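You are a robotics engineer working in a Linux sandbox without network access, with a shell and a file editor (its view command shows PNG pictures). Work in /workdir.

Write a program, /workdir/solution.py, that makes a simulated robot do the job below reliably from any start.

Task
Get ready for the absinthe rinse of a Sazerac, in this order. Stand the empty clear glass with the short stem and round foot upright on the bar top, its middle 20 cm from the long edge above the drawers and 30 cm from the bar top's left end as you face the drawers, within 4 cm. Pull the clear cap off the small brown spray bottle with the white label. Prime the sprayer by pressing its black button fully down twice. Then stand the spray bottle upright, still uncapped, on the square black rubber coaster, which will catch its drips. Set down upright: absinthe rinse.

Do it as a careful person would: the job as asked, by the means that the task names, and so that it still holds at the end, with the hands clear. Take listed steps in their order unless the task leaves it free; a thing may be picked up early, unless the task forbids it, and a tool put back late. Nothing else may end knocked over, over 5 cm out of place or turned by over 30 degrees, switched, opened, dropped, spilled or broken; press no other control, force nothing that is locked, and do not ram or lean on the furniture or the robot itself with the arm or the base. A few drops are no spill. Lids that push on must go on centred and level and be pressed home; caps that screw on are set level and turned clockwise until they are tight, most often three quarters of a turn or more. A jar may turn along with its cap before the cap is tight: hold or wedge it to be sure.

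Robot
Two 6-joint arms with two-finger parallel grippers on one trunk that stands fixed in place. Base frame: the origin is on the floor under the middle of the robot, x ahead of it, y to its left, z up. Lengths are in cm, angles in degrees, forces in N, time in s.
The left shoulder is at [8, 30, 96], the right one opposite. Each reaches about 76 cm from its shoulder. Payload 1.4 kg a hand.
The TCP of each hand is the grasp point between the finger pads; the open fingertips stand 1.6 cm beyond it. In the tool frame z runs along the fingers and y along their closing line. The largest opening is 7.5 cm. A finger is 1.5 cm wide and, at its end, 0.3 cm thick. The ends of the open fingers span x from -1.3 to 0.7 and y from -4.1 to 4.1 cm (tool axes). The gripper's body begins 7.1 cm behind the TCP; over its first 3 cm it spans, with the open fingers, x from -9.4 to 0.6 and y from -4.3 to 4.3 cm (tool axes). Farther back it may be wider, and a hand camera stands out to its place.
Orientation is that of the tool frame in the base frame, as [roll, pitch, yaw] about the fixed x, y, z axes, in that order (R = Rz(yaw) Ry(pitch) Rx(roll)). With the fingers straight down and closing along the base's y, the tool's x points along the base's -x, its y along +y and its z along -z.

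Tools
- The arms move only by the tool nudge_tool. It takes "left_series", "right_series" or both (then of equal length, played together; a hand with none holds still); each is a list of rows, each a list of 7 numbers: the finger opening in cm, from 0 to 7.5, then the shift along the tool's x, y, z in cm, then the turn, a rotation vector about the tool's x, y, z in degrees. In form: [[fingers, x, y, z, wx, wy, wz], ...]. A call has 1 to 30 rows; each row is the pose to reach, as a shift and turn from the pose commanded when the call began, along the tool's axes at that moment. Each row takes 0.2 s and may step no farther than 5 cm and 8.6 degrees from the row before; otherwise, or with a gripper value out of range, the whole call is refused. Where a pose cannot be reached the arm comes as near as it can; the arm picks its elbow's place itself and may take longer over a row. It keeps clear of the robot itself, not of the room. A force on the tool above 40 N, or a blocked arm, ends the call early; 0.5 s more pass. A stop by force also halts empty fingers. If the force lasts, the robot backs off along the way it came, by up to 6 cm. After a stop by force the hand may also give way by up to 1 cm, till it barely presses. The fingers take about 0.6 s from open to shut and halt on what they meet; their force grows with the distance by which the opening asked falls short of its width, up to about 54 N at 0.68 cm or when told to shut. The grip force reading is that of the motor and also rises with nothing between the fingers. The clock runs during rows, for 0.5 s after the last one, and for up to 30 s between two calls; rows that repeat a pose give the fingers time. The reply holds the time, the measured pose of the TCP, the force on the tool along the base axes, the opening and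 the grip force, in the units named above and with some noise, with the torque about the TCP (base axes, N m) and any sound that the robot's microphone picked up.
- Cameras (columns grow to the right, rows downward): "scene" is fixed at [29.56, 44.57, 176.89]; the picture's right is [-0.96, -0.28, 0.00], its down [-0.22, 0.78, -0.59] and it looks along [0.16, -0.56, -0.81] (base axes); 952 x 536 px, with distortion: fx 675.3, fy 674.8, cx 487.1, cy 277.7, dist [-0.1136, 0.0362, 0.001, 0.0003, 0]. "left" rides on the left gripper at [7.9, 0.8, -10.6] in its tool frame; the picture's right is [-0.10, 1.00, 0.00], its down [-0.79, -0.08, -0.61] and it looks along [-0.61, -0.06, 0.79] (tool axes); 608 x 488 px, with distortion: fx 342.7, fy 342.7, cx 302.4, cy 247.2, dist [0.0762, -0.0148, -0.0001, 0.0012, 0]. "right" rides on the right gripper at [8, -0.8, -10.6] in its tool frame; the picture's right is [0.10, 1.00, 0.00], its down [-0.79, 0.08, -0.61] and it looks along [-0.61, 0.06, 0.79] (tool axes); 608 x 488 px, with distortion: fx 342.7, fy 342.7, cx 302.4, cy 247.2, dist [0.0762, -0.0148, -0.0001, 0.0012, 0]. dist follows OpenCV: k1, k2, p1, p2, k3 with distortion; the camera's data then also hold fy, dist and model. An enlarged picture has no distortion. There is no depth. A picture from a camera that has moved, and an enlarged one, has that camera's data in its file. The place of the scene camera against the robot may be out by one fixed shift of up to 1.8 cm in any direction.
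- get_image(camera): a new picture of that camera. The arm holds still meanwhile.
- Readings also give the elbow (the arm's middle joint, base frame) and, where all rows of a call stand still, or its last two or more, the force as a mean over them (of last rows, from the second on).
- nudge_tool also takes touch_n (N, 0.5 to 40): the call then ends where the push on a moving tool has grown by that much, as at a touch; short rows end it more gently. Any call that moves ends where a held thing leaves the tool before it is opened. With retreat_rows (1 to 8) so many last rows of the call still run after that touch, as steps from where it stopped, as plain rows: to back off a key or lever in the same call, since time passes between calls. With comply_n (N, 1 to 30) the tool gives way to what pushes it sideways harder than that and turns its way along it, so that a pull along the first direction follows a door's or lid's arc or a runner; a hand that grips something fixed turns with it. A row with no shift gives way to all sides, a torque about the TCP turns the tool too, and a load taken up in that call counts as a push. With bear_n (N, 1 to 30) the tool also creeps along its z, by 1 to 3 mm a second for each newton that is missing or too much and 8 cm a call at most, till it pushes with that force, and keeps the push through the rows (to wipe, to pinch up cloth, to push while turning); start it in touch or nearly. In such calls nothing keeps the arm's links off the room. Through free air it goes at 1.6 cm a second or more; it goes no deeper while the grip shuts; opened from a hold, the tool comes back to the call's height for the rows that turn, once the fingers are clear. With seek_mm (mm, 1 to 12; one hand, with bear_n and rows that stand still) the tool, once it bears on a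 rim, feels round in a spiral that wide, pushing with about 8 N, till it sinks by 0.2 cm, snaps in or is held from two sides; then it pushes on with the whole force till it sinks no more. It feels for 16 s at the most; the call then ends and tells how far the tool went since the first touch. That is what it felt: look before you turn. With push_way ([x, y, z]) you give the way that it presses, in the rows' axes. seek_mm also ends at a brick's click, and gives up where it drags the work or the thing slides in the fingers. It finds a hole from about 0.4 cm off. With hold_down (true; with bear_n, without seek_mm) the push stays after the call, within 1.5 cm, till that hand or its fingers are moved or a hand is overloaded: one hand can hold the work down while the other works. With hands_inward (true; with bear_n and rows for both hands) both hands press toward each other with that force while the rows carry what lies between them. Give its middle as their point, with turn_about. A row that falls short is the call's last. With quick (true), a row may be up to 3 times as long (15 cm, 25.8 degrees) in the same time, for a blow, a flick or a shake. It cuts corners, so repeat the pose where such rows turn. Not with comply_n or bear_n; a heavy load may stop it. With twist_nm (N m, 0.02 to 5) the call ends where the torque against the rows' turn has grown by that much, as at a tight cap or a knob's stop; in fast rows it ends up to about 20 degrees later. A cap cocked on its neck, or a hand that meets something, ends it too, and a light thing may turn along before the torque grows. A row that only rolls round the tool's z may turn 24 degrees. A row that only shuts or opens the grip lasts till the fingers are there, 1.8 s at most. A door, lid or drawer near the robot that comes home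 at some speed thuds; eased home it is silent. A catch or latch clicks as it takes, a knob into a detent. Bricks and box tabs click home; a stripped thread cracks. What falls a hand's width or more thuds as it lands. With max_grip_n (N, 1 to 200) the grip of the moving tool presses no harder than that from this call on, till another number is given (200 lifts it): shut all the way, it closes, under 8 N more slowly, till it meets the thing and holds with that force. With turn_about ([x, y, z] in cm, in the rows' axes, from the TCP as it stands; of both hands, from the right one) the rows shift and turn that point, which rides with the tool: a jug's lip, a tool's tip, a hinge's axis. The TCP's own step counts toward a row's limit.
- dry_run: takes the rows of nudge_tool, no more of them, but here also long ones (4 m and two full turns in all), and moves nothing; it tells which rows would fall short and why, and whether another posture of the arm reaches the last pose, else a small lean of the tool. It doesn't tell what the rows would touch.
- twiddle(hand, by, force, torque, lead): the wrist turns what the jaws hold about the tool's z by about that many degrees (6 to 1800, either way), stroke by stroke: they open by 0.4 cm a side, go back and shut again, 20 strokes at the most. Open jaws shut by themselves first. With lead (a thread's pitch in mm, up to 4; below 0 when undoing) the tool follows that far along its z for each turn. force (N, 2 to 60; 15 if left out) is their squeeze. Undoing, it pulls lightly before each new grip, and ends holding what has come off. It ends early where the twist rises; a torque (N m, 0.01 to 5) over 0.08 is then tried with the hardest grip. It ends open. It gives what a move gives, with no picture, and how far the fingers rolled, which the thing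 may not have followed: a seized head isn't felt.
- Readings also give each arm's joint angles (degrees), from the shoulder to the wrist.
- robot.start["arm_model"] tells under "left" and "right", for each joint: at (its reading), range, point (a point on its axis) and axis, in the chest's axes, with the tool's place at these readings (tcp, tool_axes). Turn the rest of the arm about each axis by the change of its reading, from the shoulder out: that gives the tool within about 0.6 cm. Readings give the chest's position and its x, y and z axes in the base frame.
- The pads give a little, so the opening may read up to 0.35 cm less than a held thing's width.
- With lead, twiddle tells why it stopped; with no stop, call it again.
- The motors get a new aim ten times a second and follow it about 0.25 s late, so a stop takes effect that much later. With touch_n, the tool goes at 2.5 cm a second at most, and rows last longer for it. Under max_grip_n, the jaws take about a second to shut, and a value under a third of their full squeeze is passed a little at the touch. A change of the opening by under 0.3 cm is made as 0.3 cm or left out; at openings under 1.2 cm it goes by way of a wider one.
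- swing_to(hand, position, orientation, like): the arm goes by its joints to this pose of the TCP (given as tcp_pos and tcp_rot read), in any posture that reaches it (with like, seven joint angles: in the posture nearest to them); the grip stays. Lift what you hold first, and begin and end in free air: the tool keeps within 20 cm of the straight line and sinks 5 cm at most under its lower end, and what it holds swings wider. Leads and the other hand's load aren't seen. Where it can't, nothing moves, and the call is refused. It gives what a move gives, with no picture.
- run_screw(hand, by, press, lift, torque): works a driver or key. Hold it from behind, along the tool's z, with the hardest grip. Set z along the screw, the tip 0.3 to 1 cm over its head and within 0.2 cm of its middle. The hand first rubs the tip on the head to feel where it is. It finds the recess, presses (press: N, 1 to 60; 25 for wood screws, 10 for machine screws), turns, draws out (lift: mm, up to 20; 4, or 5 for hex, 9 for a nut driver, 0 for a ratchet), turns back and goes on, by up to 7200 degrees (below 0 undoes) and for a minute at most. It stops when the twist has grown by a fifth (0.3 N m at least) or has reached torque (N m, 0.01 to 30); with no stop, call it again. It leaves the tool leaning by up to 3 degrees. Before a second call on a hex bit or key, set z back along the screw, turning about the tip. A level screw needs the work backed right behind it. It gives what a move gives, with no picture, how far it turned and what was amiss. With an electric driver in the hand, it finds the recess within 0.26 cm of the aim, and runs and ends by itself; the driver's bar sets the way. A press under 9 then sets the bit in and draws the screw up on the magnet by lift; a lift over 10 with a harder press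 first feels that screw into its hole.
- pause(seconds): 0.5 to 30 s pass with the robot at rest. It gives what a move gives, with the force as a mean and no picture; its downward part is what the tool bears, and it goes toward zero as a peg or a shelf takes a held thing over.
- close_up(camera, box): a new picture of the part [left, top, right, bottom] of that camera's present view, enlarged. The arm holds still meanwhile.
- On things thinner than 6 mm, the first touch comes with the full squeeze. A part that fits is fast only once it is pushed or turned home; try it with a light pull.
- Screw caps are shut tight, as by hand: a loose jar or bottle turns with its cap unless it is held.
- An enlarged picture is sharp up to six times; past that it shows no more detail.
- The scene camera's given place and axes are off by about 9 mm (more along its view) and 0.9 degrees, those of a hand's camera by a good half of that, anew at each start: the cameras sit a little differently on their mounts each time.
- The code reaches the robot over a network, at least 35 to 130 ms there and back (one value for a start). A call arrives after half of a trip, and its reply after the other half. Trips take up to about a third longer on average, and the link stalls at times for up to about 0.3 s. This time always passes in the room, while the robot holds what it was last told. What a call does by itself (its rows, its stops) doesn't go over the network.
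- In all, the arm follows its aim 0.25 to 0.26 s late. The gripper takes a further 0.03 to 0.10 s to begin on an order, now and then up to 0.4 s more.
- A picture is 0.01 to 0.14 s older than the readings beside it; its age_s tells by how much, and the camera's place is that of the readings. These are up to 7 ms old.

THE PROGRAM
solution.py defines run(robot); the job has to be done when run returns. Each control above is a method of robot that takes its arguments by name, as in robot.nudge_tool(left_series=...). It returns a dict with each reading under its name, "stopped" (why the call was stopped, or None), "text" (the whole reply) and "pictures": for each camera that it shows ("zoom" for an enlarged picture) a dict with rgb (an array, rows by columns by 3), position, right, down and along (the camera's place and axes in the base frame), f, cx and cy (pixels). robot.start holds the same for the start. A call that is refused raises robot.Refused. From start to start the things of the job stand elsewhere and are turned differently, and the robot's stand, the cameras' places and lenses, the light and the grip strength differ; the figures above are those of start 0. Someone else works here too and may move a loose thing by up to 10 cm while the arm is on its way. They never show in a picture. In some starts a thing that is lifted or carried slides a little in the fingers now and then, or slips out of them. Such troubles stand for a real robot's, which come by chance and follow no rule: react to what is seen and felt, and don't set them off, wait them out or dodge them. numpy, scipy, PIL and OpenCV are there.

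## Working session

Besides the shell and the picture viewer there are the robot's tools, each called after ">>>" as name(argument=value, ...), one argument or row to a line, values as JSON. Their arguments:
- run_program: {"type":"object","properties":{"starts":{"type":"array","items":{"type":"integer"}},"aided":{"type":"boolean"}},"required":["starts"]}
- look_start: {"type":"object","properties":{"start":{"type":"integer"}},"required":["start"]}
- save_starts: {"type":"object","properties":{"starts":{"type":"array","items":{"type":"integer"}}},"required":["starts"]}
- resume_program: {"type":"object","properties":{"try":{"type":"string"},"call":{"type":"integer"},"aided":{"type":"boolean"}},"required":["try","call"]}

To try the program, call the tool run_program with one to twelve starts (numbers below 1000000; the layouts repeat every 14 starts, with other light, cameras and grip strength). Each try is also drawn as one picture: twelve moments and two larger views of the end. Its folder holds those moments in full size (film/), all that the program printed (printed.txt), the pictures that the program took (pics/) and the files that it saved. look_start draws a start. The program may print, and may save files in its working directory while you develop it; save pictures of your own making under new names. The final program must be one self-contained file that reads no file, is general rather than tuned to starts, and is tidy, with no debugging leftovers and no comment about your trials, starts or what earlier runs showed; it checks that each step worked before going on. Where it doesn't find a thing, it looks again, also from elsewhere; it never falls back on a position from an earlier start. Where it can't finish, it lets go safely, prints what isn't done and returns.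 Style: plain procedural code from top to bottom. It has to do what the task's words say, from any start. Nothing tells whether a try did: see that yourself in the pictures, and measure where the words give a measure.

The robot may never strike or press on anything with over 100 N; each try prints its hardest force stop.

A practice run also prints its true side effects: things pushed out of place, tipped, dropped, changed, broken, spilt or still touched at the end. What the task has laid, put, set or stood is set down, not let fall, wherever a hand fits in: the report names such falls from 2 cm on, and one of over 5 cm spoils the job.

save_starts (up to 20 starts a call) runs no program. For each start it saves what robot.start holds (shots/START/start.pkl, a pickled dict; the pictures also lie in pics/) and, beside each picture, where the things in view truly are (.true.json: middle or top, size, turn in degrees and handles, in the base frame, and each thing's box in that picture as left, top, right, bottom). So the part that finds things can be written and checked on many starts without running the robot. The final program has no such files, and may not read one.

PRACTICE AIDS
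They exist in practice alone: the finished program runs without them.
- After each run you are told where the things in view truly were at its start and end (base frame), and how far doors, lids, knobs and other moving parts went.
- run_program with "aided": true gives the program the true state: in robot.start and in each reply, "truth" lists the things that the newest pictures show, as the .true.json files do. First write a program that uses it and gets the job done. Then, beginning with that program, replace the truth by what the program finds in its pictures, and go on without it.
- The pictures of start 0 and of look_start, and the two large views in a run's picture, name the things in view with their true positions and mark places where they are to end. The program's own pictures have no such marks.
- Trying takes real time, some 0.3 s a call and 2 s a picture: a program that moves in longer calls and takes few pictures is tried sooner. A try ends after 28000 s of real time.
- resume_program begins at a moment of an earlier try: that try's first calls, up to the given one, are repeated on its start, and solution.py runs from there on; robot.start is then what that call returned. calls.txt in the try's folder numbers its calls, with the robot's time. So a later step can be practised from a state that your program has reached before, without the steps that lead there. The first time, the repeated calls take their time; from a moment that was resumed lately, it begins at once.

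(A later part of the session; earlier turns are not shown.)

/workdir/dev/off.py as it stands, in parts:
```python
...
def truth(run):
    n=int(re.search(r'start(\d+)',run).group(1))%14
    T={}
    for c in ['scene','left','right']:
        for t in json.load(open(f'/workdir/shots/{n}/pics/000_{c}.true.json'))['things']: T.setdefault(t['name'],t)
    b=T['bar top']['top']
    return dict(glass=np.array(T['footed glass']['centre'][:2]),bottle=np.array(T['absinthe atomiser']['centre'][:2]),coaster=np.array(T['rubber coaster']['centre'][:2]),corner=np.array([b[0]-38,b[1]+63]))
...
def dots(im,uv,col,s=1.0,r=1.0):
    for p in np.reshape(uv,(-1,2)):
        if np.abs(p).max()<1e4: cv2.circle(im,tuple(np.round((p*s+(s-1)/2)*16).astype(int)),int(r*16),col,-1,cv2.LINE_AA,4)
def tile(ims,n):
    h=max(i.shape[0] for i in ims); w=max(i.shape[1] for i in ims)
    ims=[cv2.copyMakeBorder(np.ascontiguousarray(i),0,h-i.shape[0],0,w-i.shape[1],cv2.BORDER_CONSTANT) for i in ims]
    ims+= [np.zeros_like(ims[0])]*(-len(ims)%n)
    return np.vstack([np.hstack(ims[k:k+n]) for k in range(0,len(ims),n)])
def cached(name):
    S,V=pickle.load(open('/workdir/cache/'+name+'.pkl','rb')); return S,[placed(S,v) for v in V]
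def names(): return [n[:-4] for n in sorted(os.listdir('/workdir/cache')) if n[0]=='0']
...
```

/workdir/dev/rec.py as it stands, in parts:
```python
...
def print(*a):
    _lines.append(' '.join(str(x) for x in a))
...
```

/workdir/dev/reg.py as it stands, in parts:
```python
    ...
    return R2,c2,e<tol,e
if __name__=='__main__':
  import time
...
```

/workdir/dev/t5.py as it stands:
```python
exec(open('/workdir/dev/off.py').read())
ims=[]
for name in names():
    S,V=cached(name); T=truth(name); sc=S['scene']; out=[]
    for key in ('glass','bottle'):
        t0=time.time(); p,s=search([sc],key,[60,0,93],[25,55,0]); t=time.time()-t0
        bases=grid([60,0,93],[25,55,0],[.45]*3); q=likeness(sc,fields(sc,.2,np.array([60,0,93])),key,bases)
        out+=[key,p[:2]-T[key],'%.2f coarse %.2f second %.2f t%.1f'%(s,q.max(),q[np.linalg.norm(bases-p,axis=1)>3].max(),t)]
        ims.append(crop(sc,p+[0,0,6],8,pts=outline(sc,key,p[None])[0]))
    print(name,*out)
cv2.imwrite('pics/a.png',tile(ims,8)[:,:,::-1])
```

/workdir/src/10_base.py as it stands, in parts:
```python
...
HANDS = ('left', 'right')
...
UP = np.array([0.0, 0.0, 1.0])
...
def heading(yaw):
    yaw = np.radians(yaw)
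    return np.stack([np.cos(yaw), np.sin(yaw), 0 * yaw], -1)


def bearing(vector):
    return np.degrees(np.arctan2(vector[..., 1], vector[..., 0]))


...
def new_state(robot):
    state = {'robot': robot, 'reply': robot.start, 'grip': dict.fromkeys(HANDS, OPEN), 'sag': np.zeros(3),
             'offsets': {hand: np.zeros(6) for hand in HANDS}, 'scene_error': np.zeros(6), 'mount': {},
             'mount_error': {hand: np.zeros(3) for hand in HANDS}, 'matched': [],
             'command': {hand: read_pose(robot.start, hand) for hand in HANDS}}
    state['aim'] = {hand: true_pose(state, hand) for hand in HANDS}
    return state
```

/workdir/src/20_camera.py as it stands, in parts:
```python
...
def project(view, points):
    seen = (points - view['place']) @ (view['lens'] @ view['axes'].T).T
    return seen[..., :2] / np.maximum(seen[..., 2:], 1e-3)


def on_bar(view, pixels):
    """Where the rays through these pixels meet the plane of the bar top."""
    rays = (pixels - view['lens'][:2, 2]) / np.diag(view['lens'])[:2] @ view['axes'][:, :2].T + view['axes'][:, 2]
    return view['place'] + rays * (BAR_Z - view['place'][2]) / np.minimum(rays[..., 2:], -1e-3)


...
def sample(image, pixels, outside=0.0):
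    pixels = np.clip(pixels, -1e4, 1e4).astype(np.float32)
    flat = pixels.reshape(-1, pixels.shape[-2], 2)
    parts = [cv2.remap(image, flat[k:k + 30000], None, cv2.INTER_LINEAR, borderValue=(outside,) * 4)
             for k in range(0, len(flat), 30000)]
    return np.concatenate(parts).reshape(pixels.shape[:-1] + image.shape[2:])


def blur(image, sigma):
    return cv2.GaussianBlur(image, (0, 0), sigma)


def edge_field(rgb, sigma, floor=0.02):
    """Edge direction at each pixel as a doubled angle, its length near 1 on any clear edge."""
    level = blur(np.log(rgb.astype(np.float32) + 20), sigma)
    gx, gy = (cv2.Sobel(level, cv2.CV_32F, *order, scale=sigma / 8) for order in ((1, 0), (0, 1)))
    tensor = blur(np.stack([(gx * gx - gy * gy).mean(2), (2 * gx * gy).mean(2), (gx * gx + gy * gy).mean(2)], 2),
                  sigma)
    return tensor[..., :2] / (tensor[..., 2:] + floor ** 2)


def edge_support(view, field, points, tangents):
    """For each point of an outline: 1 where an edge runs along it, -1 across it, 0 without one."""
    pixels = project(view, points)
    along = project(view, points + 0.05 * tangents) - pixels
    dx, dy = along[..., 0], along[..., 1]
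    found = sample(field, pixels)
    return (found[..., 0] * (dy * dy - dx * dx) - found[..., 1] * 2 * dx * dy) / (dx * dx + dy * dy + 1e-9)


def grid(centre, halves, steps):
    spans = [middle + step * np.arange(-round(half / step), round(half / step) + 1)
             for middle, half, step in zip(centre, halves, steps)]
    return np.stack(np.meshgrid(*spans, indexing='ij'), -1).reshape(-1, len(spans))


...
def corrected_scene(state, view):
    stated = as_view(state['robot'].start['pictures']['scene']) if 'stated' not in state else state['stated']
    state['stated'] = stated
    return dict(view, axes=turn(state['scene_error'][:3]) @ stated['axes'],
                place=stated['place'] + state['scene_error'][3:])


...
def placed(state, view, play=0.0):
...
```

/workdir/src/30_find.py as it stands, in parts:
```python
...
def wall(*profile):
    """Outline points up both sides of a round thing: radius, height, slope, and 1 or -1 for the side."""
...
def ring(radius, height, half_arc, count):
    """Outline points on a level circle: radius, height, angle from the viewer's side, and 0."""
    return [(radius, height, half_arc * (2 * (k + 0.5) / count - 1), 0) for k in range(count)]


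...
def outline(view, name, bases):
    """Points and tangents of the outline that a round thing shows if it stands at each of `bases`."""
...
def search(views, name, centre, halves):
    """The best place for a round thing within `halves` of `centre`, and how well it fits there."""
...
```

View /workdir/pics/a.png

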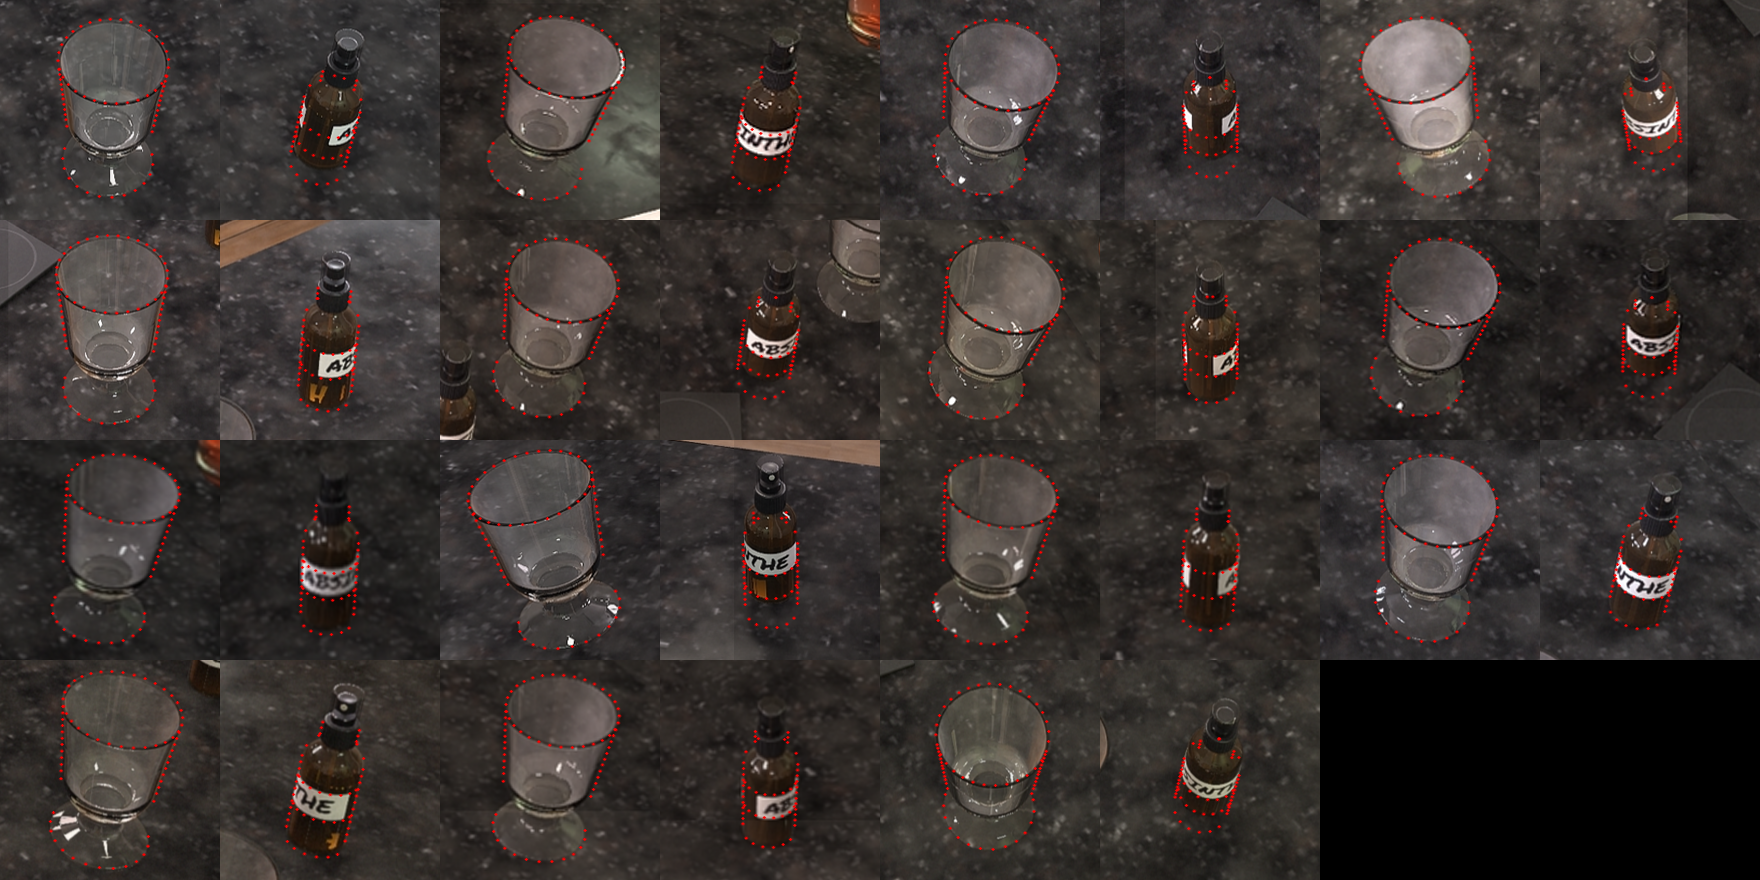

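```bash
cd /workdir && cat > dev/t6.py <<'EOF'
exec(open('/workdir/dev/off.py').read())
def flat(v,base,w=3.2,z0=-1,z1=13.5,s=60):
    a=heading(bearing(v['place']-base)+90)
    U,Z=np.meshgrid(np.arange(-w,w,1/s),np.arange(z1,z0,-1/s))
    im=cv2.remap(v['rgb'],project(v,base+U[...,None]*a+Z[...,None]*UP).astype(np.float32),None,cv2.INTER_CUBIC)
    im=(255*(im/255.)**.7).astype(np.uint8)
    for z in range(0,14):
        y=int((z1-z)*s); cv2.line(im,(0,y),(25,y),(255,0,0),1); cv2.putText(im,str(z),(27,y+4),0,.4,(255,255,0))
    return im,(lambda P:(lambda r:np.stack([((v['place']+r*(((base-v['place'])@np.cross(a,UP))/(r@np.cross(a,UP)))[:,None]-base)@a+w)*s,(z1-(v['place']+r*(((base-v['place'])@np.cross(a,UP))/(r@np.cross(a,UP)))[:,None]-base)[:,2])*s],1))(P-v['place']))
C=[]
for name in names():
    S,V=cached(name); T=truth(name); P=np.array([*T['bottle'],93])
    for v in V:
        uv=project(v,P+np.array([[0,0,-.5],[0,0,13]])); d=np.linalg.norm(P-v['place'])
        if (uv[:,0]>80).all() and (uv[:,0]<528).all() and (uv[:,1]>15).all() and (uv[:,1]<215).all(): C.append((d,name,v,P))
C.sort(key=lambda c:c[0]); ims=[]
for d,name,v,P in C[:5]:
    p,s=search([v],'bottle',P,[3,3,.6]); print(name,d,p-P,s,v['place'][2]-93)
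    im,f=flat(v,p); dots(im,f(np.vstack([outline(v,'bottle',p[None])[0][0],outline(v,'cap',p[None]+[0,0,10.05])[0][0]])),(255,0,0),r=1.5); ims.append(im)
cv2.imwrite('pics/a.png',tile(ims,5)[:,:,::-1])
EOF
python dev/t6.py
```

```text
005_start0 30.273888365055694 [ 0.9  -0.57 -0.78] 0.9437928464042525 22.32278276212432
005_start11 34.520212734466156 [-0.03 -1.53 -0.63] 1.0167168901489863 20.829479772213304
005_start11 35.13832291486527 [-1.2  -1.35 -0.03] 0.8361309048873617 21.231018988127886
005_start12 35.49892286941542 [ 0.75  1.38 -0.09] 0.7766818583367933 21.860665670532498
005_start0 35.724067356567446 [ 0.51  0.9  -0.84] 0.9648211143496227 20.957369835260053
```

View /workdir/pics/a.png

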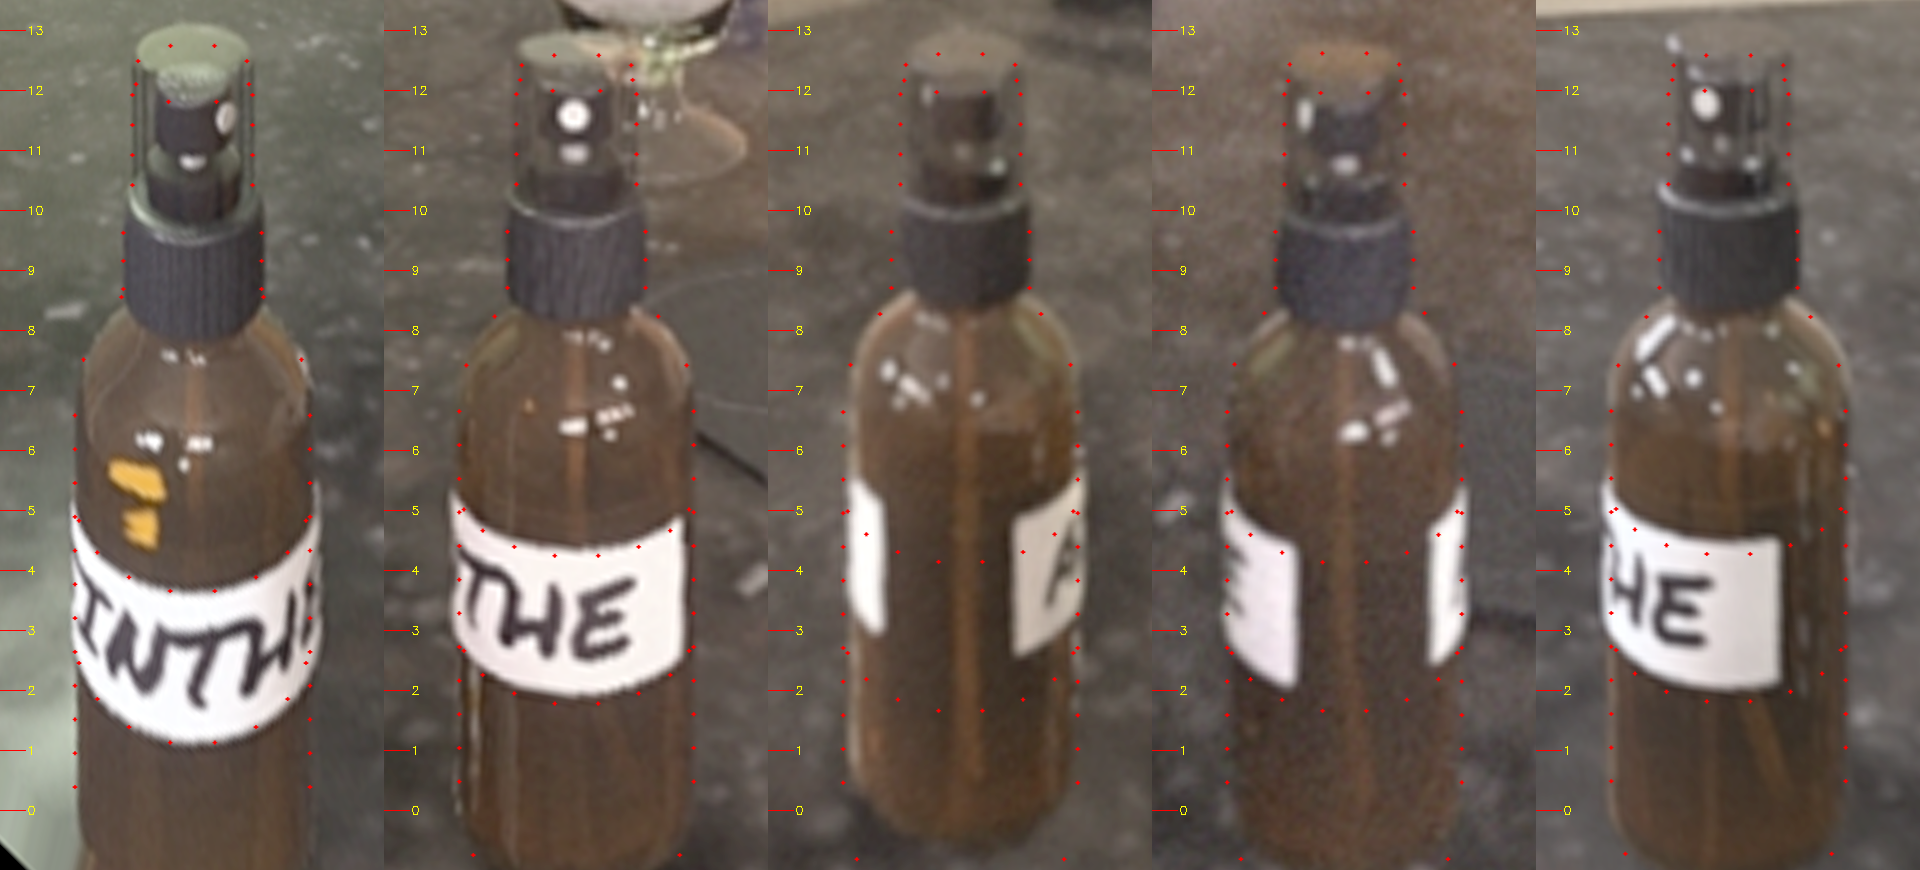

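```bash
cd /workdir && cat > dev/t7.py <<'EOF'
exec(open('/workdir/dev/off.py').read())
OUTLINES['sides']=np.array(wall((1.95,.8),(1.95,6.8))+wall((1.15,8.6),(1.15,9.8)))
zs=np.arange(-.6,13.2,.05); acc={}
for name in names():
    if name=='004_start4': continue
    S,V=cached(name); T=truth(name); sc=S['scene']
    for key in ('bottle','glass'):
        P=search([sc],key,[*T[key],93],[5,5,0])[0]
        W=[sc]
        for v in V:
            uv=project(v,P+np.array([[0,0,-.5],[0,0,13]]))
            if (uv[:,0]>40).all() and (uv[:,0]<568).all() and (uv[:,1]>10).all() and (uv[:,1]<250).all(): W.append(v)
        if len(W)<3: continue
        p,s=search(W,'sides' if key=='bottle' else key,P,[3,3,0]); print(name,key,len(W),p-P,round(s,2),p[:2]-T[key])
        for v in W:
            f=edge_field(v['rgb'],.7,.06); w='scene' if v is sc else 'hand'
            for r in np.arange(.5,4.2,.05):
                for part,arc in (('front',70),('side',0)):
                    OUTLINES['r']=np.array(ring(r,0,arc,10) if arc else [(r,0,0,1),(r,0,0,-1)])
                    acc.setdefault((key,w,part,round(r,2)),[]).append(edge_support(v,f,*outline(v,'r',p+zs[:,None]*UP)).mean(1))
ims=[]
for key in ('bottle','glass'):
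  for part in ('front','side'):
    for w in ('hand','scene'):
        M=np.array([np.mean(acc[(key,w,part,round(r,2))],0) for r in np.arange(.5,4.2,.05)]).T[::-1]
        im=cv2.cvtColor(cv2.resize(np.clip(M*330,0,255).astype(np.uint8),None,fx=3,fy=3,interpolation=cv2.INTER_NEAREST),cv2.COLOR_GRAY2RGB)
        for z in range(14): y=int((zs[-1]-z)*60+1); cv2.line(im,(0,y),(12,y),(255,0,0)); cv2.putText(im,str(z),(14,y+4),0,.4,(255,255,0))
        for r in range(1,5): x=int((r-.5)*60+1); cv2.line(im,(x,0),(x,15),(255,0,0))
        ims.append(im)
        pk=[(round(.5+.05*j,2),round(zs[::-1][i],2),round(M[i,j],2)) for i in range(1,len(M)-1) for j in range(1,M.shape[1]-1) if M[i,j]==M[max(0,i-5):i+6,max(0,j-8):j+9].max() and M[i,j]>.33]
        print(key,part,w,[tuple(map(float,p)) for p in pk])
cv2.imwrite('pics/a.png',tile(ims,8)[:,:,::-1])
EOF
python dev/t7.py
```

```text
004_start6 bottle 3 [0.75 1.32 0.  ] 0.6 [ 0.27 -2.1 ]
004_start6 glass 5 [ 0.12 -0.06  0.  ] 0.65 [-0.24 -2.73]
005_start0 bottle 3 [ 0.42 -1.29  0.  ] 0.62 [ 0.24 -0.45]
005_start1 glass 3 [ 0.06 -0.06  0.  ] 0.79 [-0.54  0.12]
005_start10 glass 3 [0.   0.06 0.  ] 0.75 [-0.87 -0.12]
005_start11 bottle 3 [0.06 0.03 0.  ] 0.62 [-0.6  -0.78]
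005_start11 glass 3 [0. 0. 0.] 0.59 [-0.81 -0.93]
005_start12 bottle 3 [1.02 1.29 0.  ] 0.56 [0.75 1.44]
005_start12 glass 3 [ 0.   -0.09  0.  ] 0.64 [1.35 1.8 ]
005_start13 glass 3 [-0.09 -0.09  0.  ] 0.71 [0.93 0.36]
005_start30 glass 4 [0.09 0.   0.  ] 0.73 [-0.21  1.11]
005_start32 bottle 3 [0.03 0.03 0.  ] 0.56 [0.48 0.48]
005_start32 glass 3 [0. 0. 0.] 0.72 [0.48 0.36]
005_start8 bottle 3 [-0.06  0.03  0.  ] 0.56 [ 0.66 -1.56]
005_start8 glass 3 [-0.03  0.03  0.  ] 0.73 [ 0.42 -1.44]
bottle front hand [(0.7, 9.9, 0.51), (1.9, 5.4, 0.54), (2.0, 3.25, 0.58)]
bottle front scene [(0.85, 12.0, 0.6), (0.95, 9.95, 0.67), (1.1, 8.35, 0.51), (2.0, 5.35, 0.7), (2.1, 3.3, 0.72)]
bottle side hand [(0.6, 11.2, 0.38), (0.95, 10.3, 0.37), (1.1, 9.2, 0.54), (1.8, 5.5, 0.44), (2.0, 4.75, 0.63), (1.95, 4.25, 0.62), (1.3, 3.55, 0.38), (2.0, 3.35, 0.65), (1.8, 1.9, 0.43), (1.8, 1.15, 0.37), (1.85, 0.6, 0.38)]
bottle side scene [(0.95, 10.8, 0.34), (1.0, 9.95, 0.58), (1.1, 8.25, 0.45), (1.85, 5.45, 0.49), (2.0, 3.85, 0.83)]
glass front hand [(2.6, 5.05, 0.76), (2.65, 4.3, 0.62), (2.4, 3.65, 0.55), (0.6, 3.2, 0.35), (1.4, 2.85, 0.48), (0.6, 2.45, 0.49), (3.45, 0.3, 0.35)]
glass front scene [(3.7, 11.4, 0.77), (2.9, 5.2, 0.76), (2.25, 3.4, 0.53), (1.15, 2.85, 0.54), (3.4, 0.2, 0.48)]
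glass side hand [(3.6, 10.4, 0.35), (3.45, 9.35, 0.37), (3.4, 8.95, 0.37), (3.1, 8.2, 0.4), (2.95, 7.0, 0.45), (2.8, 5.65, 0.45), (2.65, 4.2, 0.36), (3.35, 0.45, 0.38)]
glass side scene [(3.65, 11.35, 0.79), (3.5, 9.65, 0.43), (3.0, 7.0, 0.53), (2.7, 4.95, 0.65), (3.35, 0.6, 0.4), (3.35, 0.0, 0.42)]
```

View /workdir/pics/a.png

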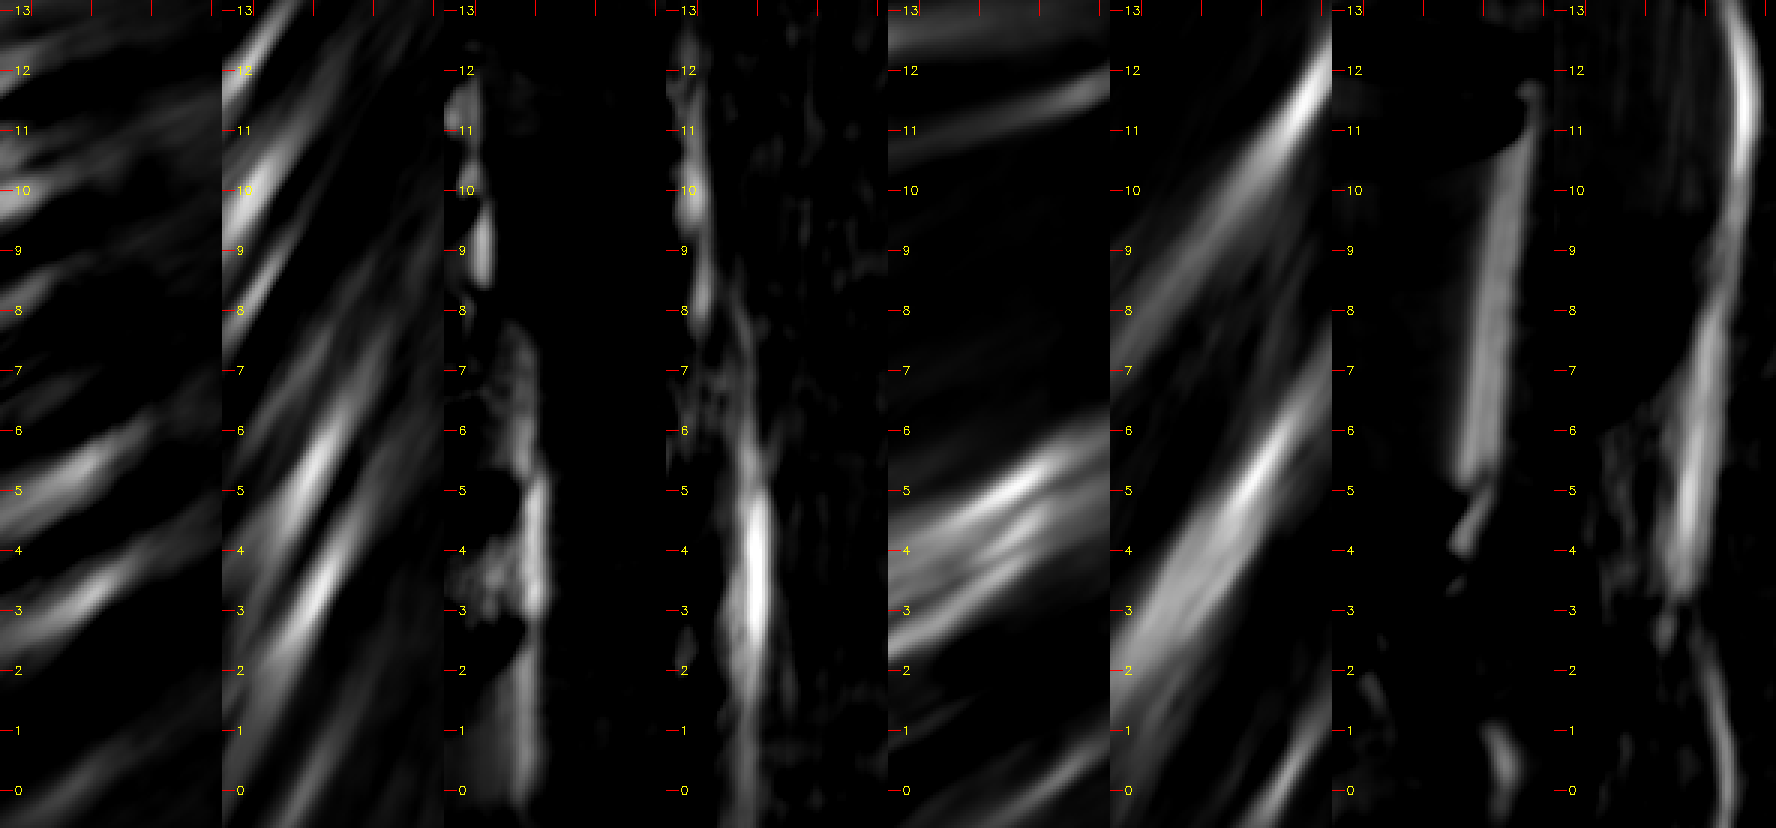

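```bash
cd /workdir && python - <<'EOF'
s=open('src/20_camera.py').read()
old=s[s.index("def edge_field"):s.index("def edge_support")]
new='''def edge_field(rgb, sigma, floor=0.02):
    """Edge direction at each pixel as a doubled angle, its length near 1 on the crest of any clear edge."""
    level = blur(np.log(rgb.astype(np.float32) + 20), sigma)
    gx, gy = (cv2.Sobel(level, cv2.CV_32F, *order, scale=sigma / 8) for order in ((1, 0), (0, 1)))
    tensor = blur(np.stack([(gx * gx - gy * gy).mean(2), (2 * gx * gy).mean(2), (gx * gx + gy * gy).mean(2)], 2),
                  0.7 * sigma)
    crest = cv2.dilate(tensor[..., 2], np.ones((2 * int(1.5 * sigma + 1) + 1,) * 2, np.uint8))
    return tensor[..., :2] / (crest[..., None] + floor ** 2)


'''
open('src/20_camera.py','w').write(s.replace(old,new))
EOF
cat > src/30_find.py <<'EOF'


# ---------------------------------------------------------------- finding things

def wall(*profile):
    """Points up both sides of a round thing's outline: radius, height, slope, and 1 or -1 for the side."""
    rows = []
    for (r0, z0), (r1, z1) in zip(profile, profile[1:]):
        count = max(1, round(np.hypot(r1 - r0, z1 - z0) / 0.55))
        rows += [(r0 + share * (r1 - r0), z0 + share * (z1 - z0), (r1 - r0) / (z1 - z0), side)
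                 for share in (np.arange(count) + 0.5) / count for side in (1, -1)]
    return rows


def ring(radius, height, half_arc, count):
    """Points on a level circle: radius, height, angle from the viewer's side, and 0."""
    return [(radius, height, half_arc * (2 * (k + 0.5) / count - 1), 0) for k in range(count)]


def flanks(radius, heights):
    return [(radius, height, angle, 0) for height in heights for angle in (-90, 90)]


BROWN, LIGHT = 0, 1
SHAPES = {
    'glass': {
        'edges': wall((3.08, 5.2), (3.75, 11.2)) + ring(3.72, 11.48, 180, 32) + ring(3.38, 0.2, 110, 12)
        + ring(2.75, 5.1, 70, 6),
        'contrasts': [(LIGHT, 0.15, flanks(2.4, (6, 7.5, 9, 10.5)), flanks(4.6, (6, 7.5, 9, 10.5)))]},
    'bottle': {
        'edges': wall((1.92, 0.6), (1.92, 3.1)) + wall((2.0, 3.2), (2.0, 5.35))
        + wall((1.92, 5.5), (1.92, 7.0), (1.72, 7.7), (1.25, 8.2)) + wall((1.13, 8.45), (1.13, 9.9))
        + ring(2.0, 3.15, 80, 8) + ring(2.0, 5.38, 80, 8) + ring(1.1, 8.35, 70, 4) + ring(1.05, 10.0, 70, 4),
        'contrasts': [(BROWN, 0.15, flanks(1.1, (1.2, 2.2, 6.3, 7.0)), flanks(2.8, (1.2, 2.2, 6.3, 7.0))),
                      (BROWN, 0.1, ring(1.9, 7.0, 50, 3), ring(1.1, 9.2, 50, 3)),
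                      (LIGHT, 0.3, ring(2.0, 3.6, 85, 6) + ring(2.0, 4.95, 85, 6),
                       ring(1.9, 2.5, 85, 6) + ring(1.9, 6.0, 85, 6))]},
    'cap': {'edges': wall((1.0, 0.15), (1.0, 2.15)) + ring(0.95, 2.2, 180, 8), 'contrasts': []}}


def outline(view, rows, bases):
    """Points and tangents of a round thing as the view would see it, standing at each of `bases`."""
    radius, height, slope, side = np.array(rows).T
    to_camera = (view['place'] - bases)[:, None]
    grazing = (radius - slope * (height - to_camera[..., 2])) / np.hypot(to_camera[..., 0], to_camera[..., 1])
    angle = np.where(side == 0, slope, side * np.degrees(np.arccos(np.clip(grazing, -1, 1))))
    out = heading(bearing(to_camera) + angle)
    tangents = np.where((side == 0)[:, None], out[..., [1, 0, 2]] * [-1, 1, 0], slope[:, None] * out + UP)
    return bases[:, None] + radius[:, None] * out + height[:, None] * UP, tangents


def fields(view, blur_cm, near):
    """Edge and colour fields of a view, smoothed over about `blur_cm` for things at `near`."""
    sigma = np.clip(blur_cm * view['lens'][0, 0] / np.linalg.norm(near - view['place']), 0.7, 5.0)
    level = np.log(blur(view['rgb'].astype(np.float32), sigma + 0.5) + 10)
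    return edge_field(view['rgb'], sigma), np.stack([level[..., 0] - level[..., 2], level.mean(2)], 2)


def likeness(view, field, name, bases):
    """How well the picture fits the thing standing at each of `bases`."""
    edges, colours = field
    score = edge_support(view, edges, *outline(view, SHAPES[name]['edges'], bases)).mean(1)
    for channel, weight, *probes in SHAPES[name]['contrasts']:
        more, less = (sample(colours, project(view, outline(view, rows, bases)[0]), np.nan)[..., channel]
                      for rows in probes)
        score += weight * np.clip(np.nan_to_num(more - less) / 0.3, -1, 1).mean(1)
    return score


def search(views, name, centre, halves):
    """The best place for a round thing within `halves` of `centre`, and how well it fits there."""
    best = np.asarray(centre, float)
    for step, blur_cm in ((0.4, 0.22), (0.12, 0.08), (0.03, 0.04)):
        bases = grid(best, halves, [step] * 3)
        scores = np.mean([likeness(view, fields(view, blur_cm, best), name, bases) for view in views], 0)
        best, halves = bases[scores.argmax()], np.minimum(halves, 2 * step)
    return best, scores.max()
EOF
sed -i "s/outline(sc,key,/outline(sc,SHAPES[key]['edges'],/" dev/t5.py; python dev/t5.py
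```

```text
004_start23 glass [ 0.91 -2.05] 0.51 coarse 0.61 second 0.25 t1.4 bottle [ 1.32 -2.28] 0.69 coarse 0.60 second 0.41 t1.3
004_start4 glass [0.65 0.33] 0.62 coarse 0.68 second 0.41 t1.4 bottle [0.59 0.51] 0.91 coarse 0.85 second 0.44 t1.2
004_start6 glass [-0.4  -2.68] 0.55 coarse 0.58 second 0.33 t1.2 bottle [ 0.25 -2.02] 0.75 coarse 0.66 second 0.49 t1.2
005_start0 glass [ 0.25 -0.49] 0.64 coarse 0.70 second 0.35 t1.2 bottle [ 0.34 -0.33] 0.87 coarse 0.81 second 0.33 t1.4
005_start1 glass [-0.43  0.06] 0.64 coarse 0.57 second 0.25 t1.1 bottle [-0.42  0.07] 0.78 coarse 0.73 second 0.42 t1.2
005_start10 glass [-0.91 -0.2 ] 0.58 coarse 0.58 second 0.32 t1.1 bottle [-0.77 -0.09] 0.77 coarse 0.69 second 0.43 t1.0
005_start11 glass [-0.99 -1.07] 0.57 coarse 0.66 second 0.29 t1.1 bottle [-0.61 -0.75] 0.71 coarse 0.70 second 0.40 t1.1
005_start12 glass [1.3  1.93] 0.59 coarse 0.57 second 0.47 t1.1 bottle [0.93 1.39] 0.84 coarse 0.68 second 0.40 t1.1
005_start13 glass [1.05 0.42] 0.60 coarse 0.65 second 0.37 t1.1 bottle [0.85 0.52] 0.90 coarse 0.80 second 0.40 t1.1
005_start3 glass [-2.07 -1.35] 0.62 coarse 0.65 second 0.31 t1.2 bottle [-1.04 -1.13] 0.91 coarse 0.77 second 0.43 t1.1
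005_start30 glass [-0.28  1.09] 0.59 coarse 0.58 second 0.32 t1.2 bottle [-0.59  0.91] 0.78 coarse 0.65 second 0.36 t1.1
005_start32 glass [0.46 0.33] 0.62 coarse 0.54 second 0.43 t1.2 bottle [0.5  0.51] 0.96 coarse 0.85 second 0.39 t1.1
005_start5 glass [0.61 0.5 ] 0.55 coarse 0.58 second 0.23 t1.2 bottle [0.38 0.44] 0.88 coarse 0.82 second 0.43 t1.1
005_start7 glass [-0.1  -0.42] 0.58 coarse 0.61 second 0.36 t1.0 bottle [ 0.11 -0.39] 0.71 coarse 0.68 second 0.40 t1.0
005_start8 glass [ 0.56 -1.6 ] 0.49 coarse 0.58 second 0.34 t1.1 bottle [ 0.79 -1.67] 0.96 coarse 0.79 second 0.29 t1.2
```

View /workdir/pics/a.png

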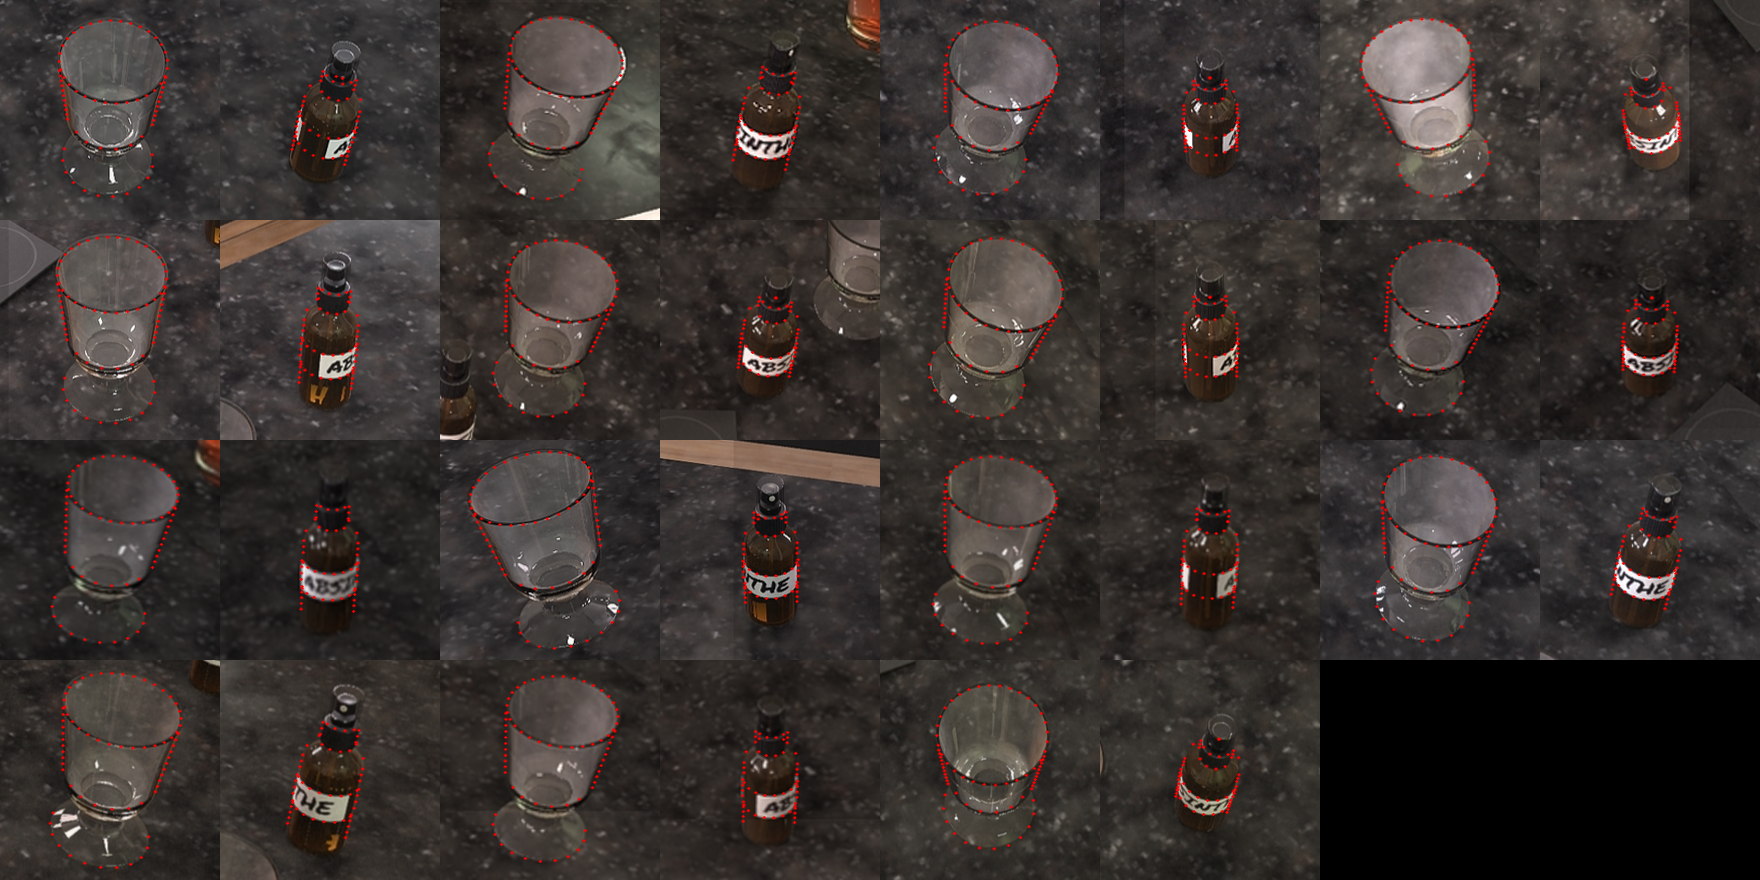

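```bash
cd /workdir && cat > dev/t8.py <<'EOF'
exec(open('/workdir/dev/off.py').read())
import copy
def ba(S,extra,pixw=1.0,play=(0.25,0.1,0.1,0.15,0.2,0.25)):
    S=dict(S,offsets=dict(S['offsets']),mount_error=dict(S['mount_error']),mount=dict(S['mount'])); views=S['matched']; m0=dict(S['mount']); L0=S['scene']['lens'].copy()
    ex=np.array(extra,float)+1e-6   # scene f,cx,cy ; per hand: mount xyz, f,cx,cy, base xyz
    spread=np.concatenate([[.6]*3,[1.5]*3,[.06,.15,.5],([2.]*6+[.35]*3)*2,ex[:3],ex[3:],ex[3:],list(play)*len(views)]); n=27+3+18
    def dl(L,e): return L+np.array([[L[0,0]*e[0]/100,0,e[1]],[0,L[1,1]*e[0]/100,e[2]],[0,0,0]])
    def mis(x):
        S['scene_error'],S['sag']=x[:6],x[6:9]; E={}
        for h,o,e in zip(HANDS,x[9:27].reshape(2,9),x[30:48].reshape(2,9)):
            S['offsets'][h],S['mount_error'][h]=o[:6],o[6:]; S['mount'][h]=(m0[h][0]+e[:3],m0[h][1]); E[h]=e
        S['scene']=dict(corrected_scene(S,S['scene']),lens=dl(L0,x[27:30])); r=[]
        for v,p in zip(views,x[n:].reshape(-1,6)):
            w=placed(S,v,p); w['lens']=dl(v['lens'],E[v['hand']][3:6]); w['place']=w['place']+E[v['hand']][6:]
            r.append((project(w,on_bar(S['scene'],v['pairs'][:,2:]))-v['pairs'][:,:2]).ravel())
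        return np.concatenate(r)*pixw
    x=np.zeros(len(spread)); owner=np.repeat(np.arange(len(views)),[2*len(v['pairs']) for v in views])
    for _ in range(4):
        e=mis(x); J=np.zeros((len(e),len(x)))
        for k in range(n+6):
            y=x.copy(); y[k if k<n else slice(k,None,6)]+=.01
            J[np.arange(len(e)),k if k<n else k+6*owner]=(mis(y)-e)/.01
        w=1/np.hypot(1,e/(3*np.median(abs(e))+.3*pixw)); H=J.T@(J*w[:,None])+np.diag(spread**-2.)
        x=x-np.linalg.solve(H,J.T@(e*w)+x/spread**2)
    e=mis(x); return S,x,np.sqrt(np.mean(e**2))/pixw,((x/spread)**2).sum(),np.sqrt(np.diag(np.linalg.inv(H)))
if __name__=='__main__':
  D={}
  for name in names():
    S,V=cached(name); T=truth(name); sc=S['scene']
    D[name]=(S,[(project(sc,search([sc],k,[*T[k],93],[4,4,0])[0]+[0,0,5]),T[k]) for k in ('glass','bottle')])
  for lab,ex in (('base',[0]*12),('mount',[0,0,0,.5,.5,.5,0,0,0,0,0,0]),('scene lens',[2,10,10]+[0]*9),('hand lens',[0]*6+[2,5,5,0,0,0]),('armbase',[0]*9+[1,1,1]),('all',[2,10,10,.5,.5,.5,2,5,5,0,0,0])):
    R=[]
    for name,(S,pts) in D.items():
        S2,x,rms,chi,sd=ba(S,ex); sc=dict(S2['scene']); sc['place']=sc['place']-[0,0,5]
        err=np.mean([on_bar(sc,uv)[:2]-t for uv,t in pts],0); R.append([rms,chi,x[2],*err,*x[27:48]])
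    R=np.array(R); print(lab,'rms %.3f chi %.1f'%tuple(R[:,:2].mean(0)),'yaw/err rms',np.sqrt((R[:,2:5]**2).mean(0)),'\n  mean',R[:,5:].mean(0),'\n  sd  ',R[:,5:].std(0),'\n  yaw',R[:,2].round(1))
EOF
python dev/t8.py
```

```text
base rms 0.309 chi 43.1 yaw/err rms [1.59 0.77 1.16] 
  mean [ 0. -0.  0.  0. -0. -0. -0. -0. -0. -0.  0. -0.  0.  0. -0. -0. -0.  0.  0. -0.  0.] 
  sd   [0. 0. 0. 0. 0. 0. 0. 0. 0. 0. 0. 0. 0. 0. 0. 0. 0. 0. 0. 0. 0.] 
  yaw [-1.8  0.7 -3.4  0.2  0.2 -0.3 -1.3  2.1  0.4 -2.5  1.5  0.8  1.1 -0.9 -2.3]
mount rms 0.307 chi 39.3 yaw/err rms [1.56 0.76 1.15] 
  mean [ 0.   -0.    0.    0.15 -0.12 -0.02 -0.   -0.    0.   -0.   -0.    0.    0.07  0.15 -0.07 -0.   -0.    0.    0.    0.    0.  ] 
  sd   [0.   0.   0.   0.09 0.17 0.18 0.   0.   0.   0.   0.   0.   0.1  0.15 0.11 0.   0.   0.   0.   0.   0.  ] 
  yaw [-1.8  0.7 -3.3  0.2  0.1 -0.3 -1.2  2.1  0.4 -2.4  1.4  0.8  1.1 -0.9 -2.3]
scene lens rms 0.308 chi 41.4 yaw/err rms [1.48 0.77 1.16] 
  mean [-0.   -1.49  1.18  0.   -0.   -0.   -0.   -0.   -0.   -0.    0.   -0.    0.    0.   -0.   -0.   -0.    0.    0.   -0.    0.  ] 
  sd   [0.63 2.98 4.74 0.   0.   0.   0.   0.   0.   0.   0.   0.   0.   0.   0.   0.   0.   0.   0.   0.   0.  ] 
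  yaw [-1.6  0.7 -3.2  0.3  0.1 -0.2 -1.1  2.1  0.5 -2.3  1.3  0.7  1.1 -0.8 -2.2]
hand lens rms 0.305 chi 41.8 yaw/err rms [1.55 0.76 1.14] 
  mean [ 0.   -0.    0.    0.   -0.   -0.   -0.14 -0.49 -0.65 -0.    0.   -0.    0.    0.   -0.   -0.09 -0.45 -0.3   0.   -0.    0.  ] 
  sd   [0.   0.   0.   0.   0.   0.   0.19 0.51 0.58 0.   0.   0.   0.   0.   0.   0.14 0.25 0.59 0.   0.   0.  ] 
  yaw [-1.7  0.8 -3.3  0.2  0.1 -0.2 -1.3  2.1  0.5 -2.4  1.4  0.8  1.1 -0.8 -2.2]
armbase rms 0.307 chi 32.2 yaw/err rms [0.38 0.57 0.28] 
  mean [-0.   -0.    0.    0.   -0.   -0.   -0.   -0.    0.   -0.25  0.13  0.07  0.    0.   -0.   -0.   -0.    0.    0.17 -0.02  0.12] 
  sd   [0.   0.   0.   0.   0.   0.   0.   0.   0.   0.82 0.24 0.25 0.   0.   0.   0.   0.   0.   0.79 0.28 0.17] 
  yaw [-0.   0.3 -0.7  0.1  0.1  0.1 -0.4  0.3  0.1 -0.8  0.5  0.1  0.4 -0.3 -0.6]
all rms 0.301 chi 36.5 yaw/err rms [1.39 0.74 1.11] 
  mean [ 0.03 -1.37  1.07  0.16 -0.14 -0.05  0.01 -0.37  0.46 -0.   -0.    0.    0.11  0.12 -0.15  0.09 -0.56  1.02  0.    0.    0.  ] 
  sd   [0.68 3.64 5.04 0.08 0.17 0.2  0.22 0.51 0.98 0.   0.   0.   0.09 0.17 0.15 0.19 0.28 1.01 0.   0.   0.  ] 
  yaw [-1.5  0.8 -2.8  0.2  0.1 -0.2 -1.   2.   0.5 -2.   1.2  0.7  1.2 -0.8 -2.1]
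```

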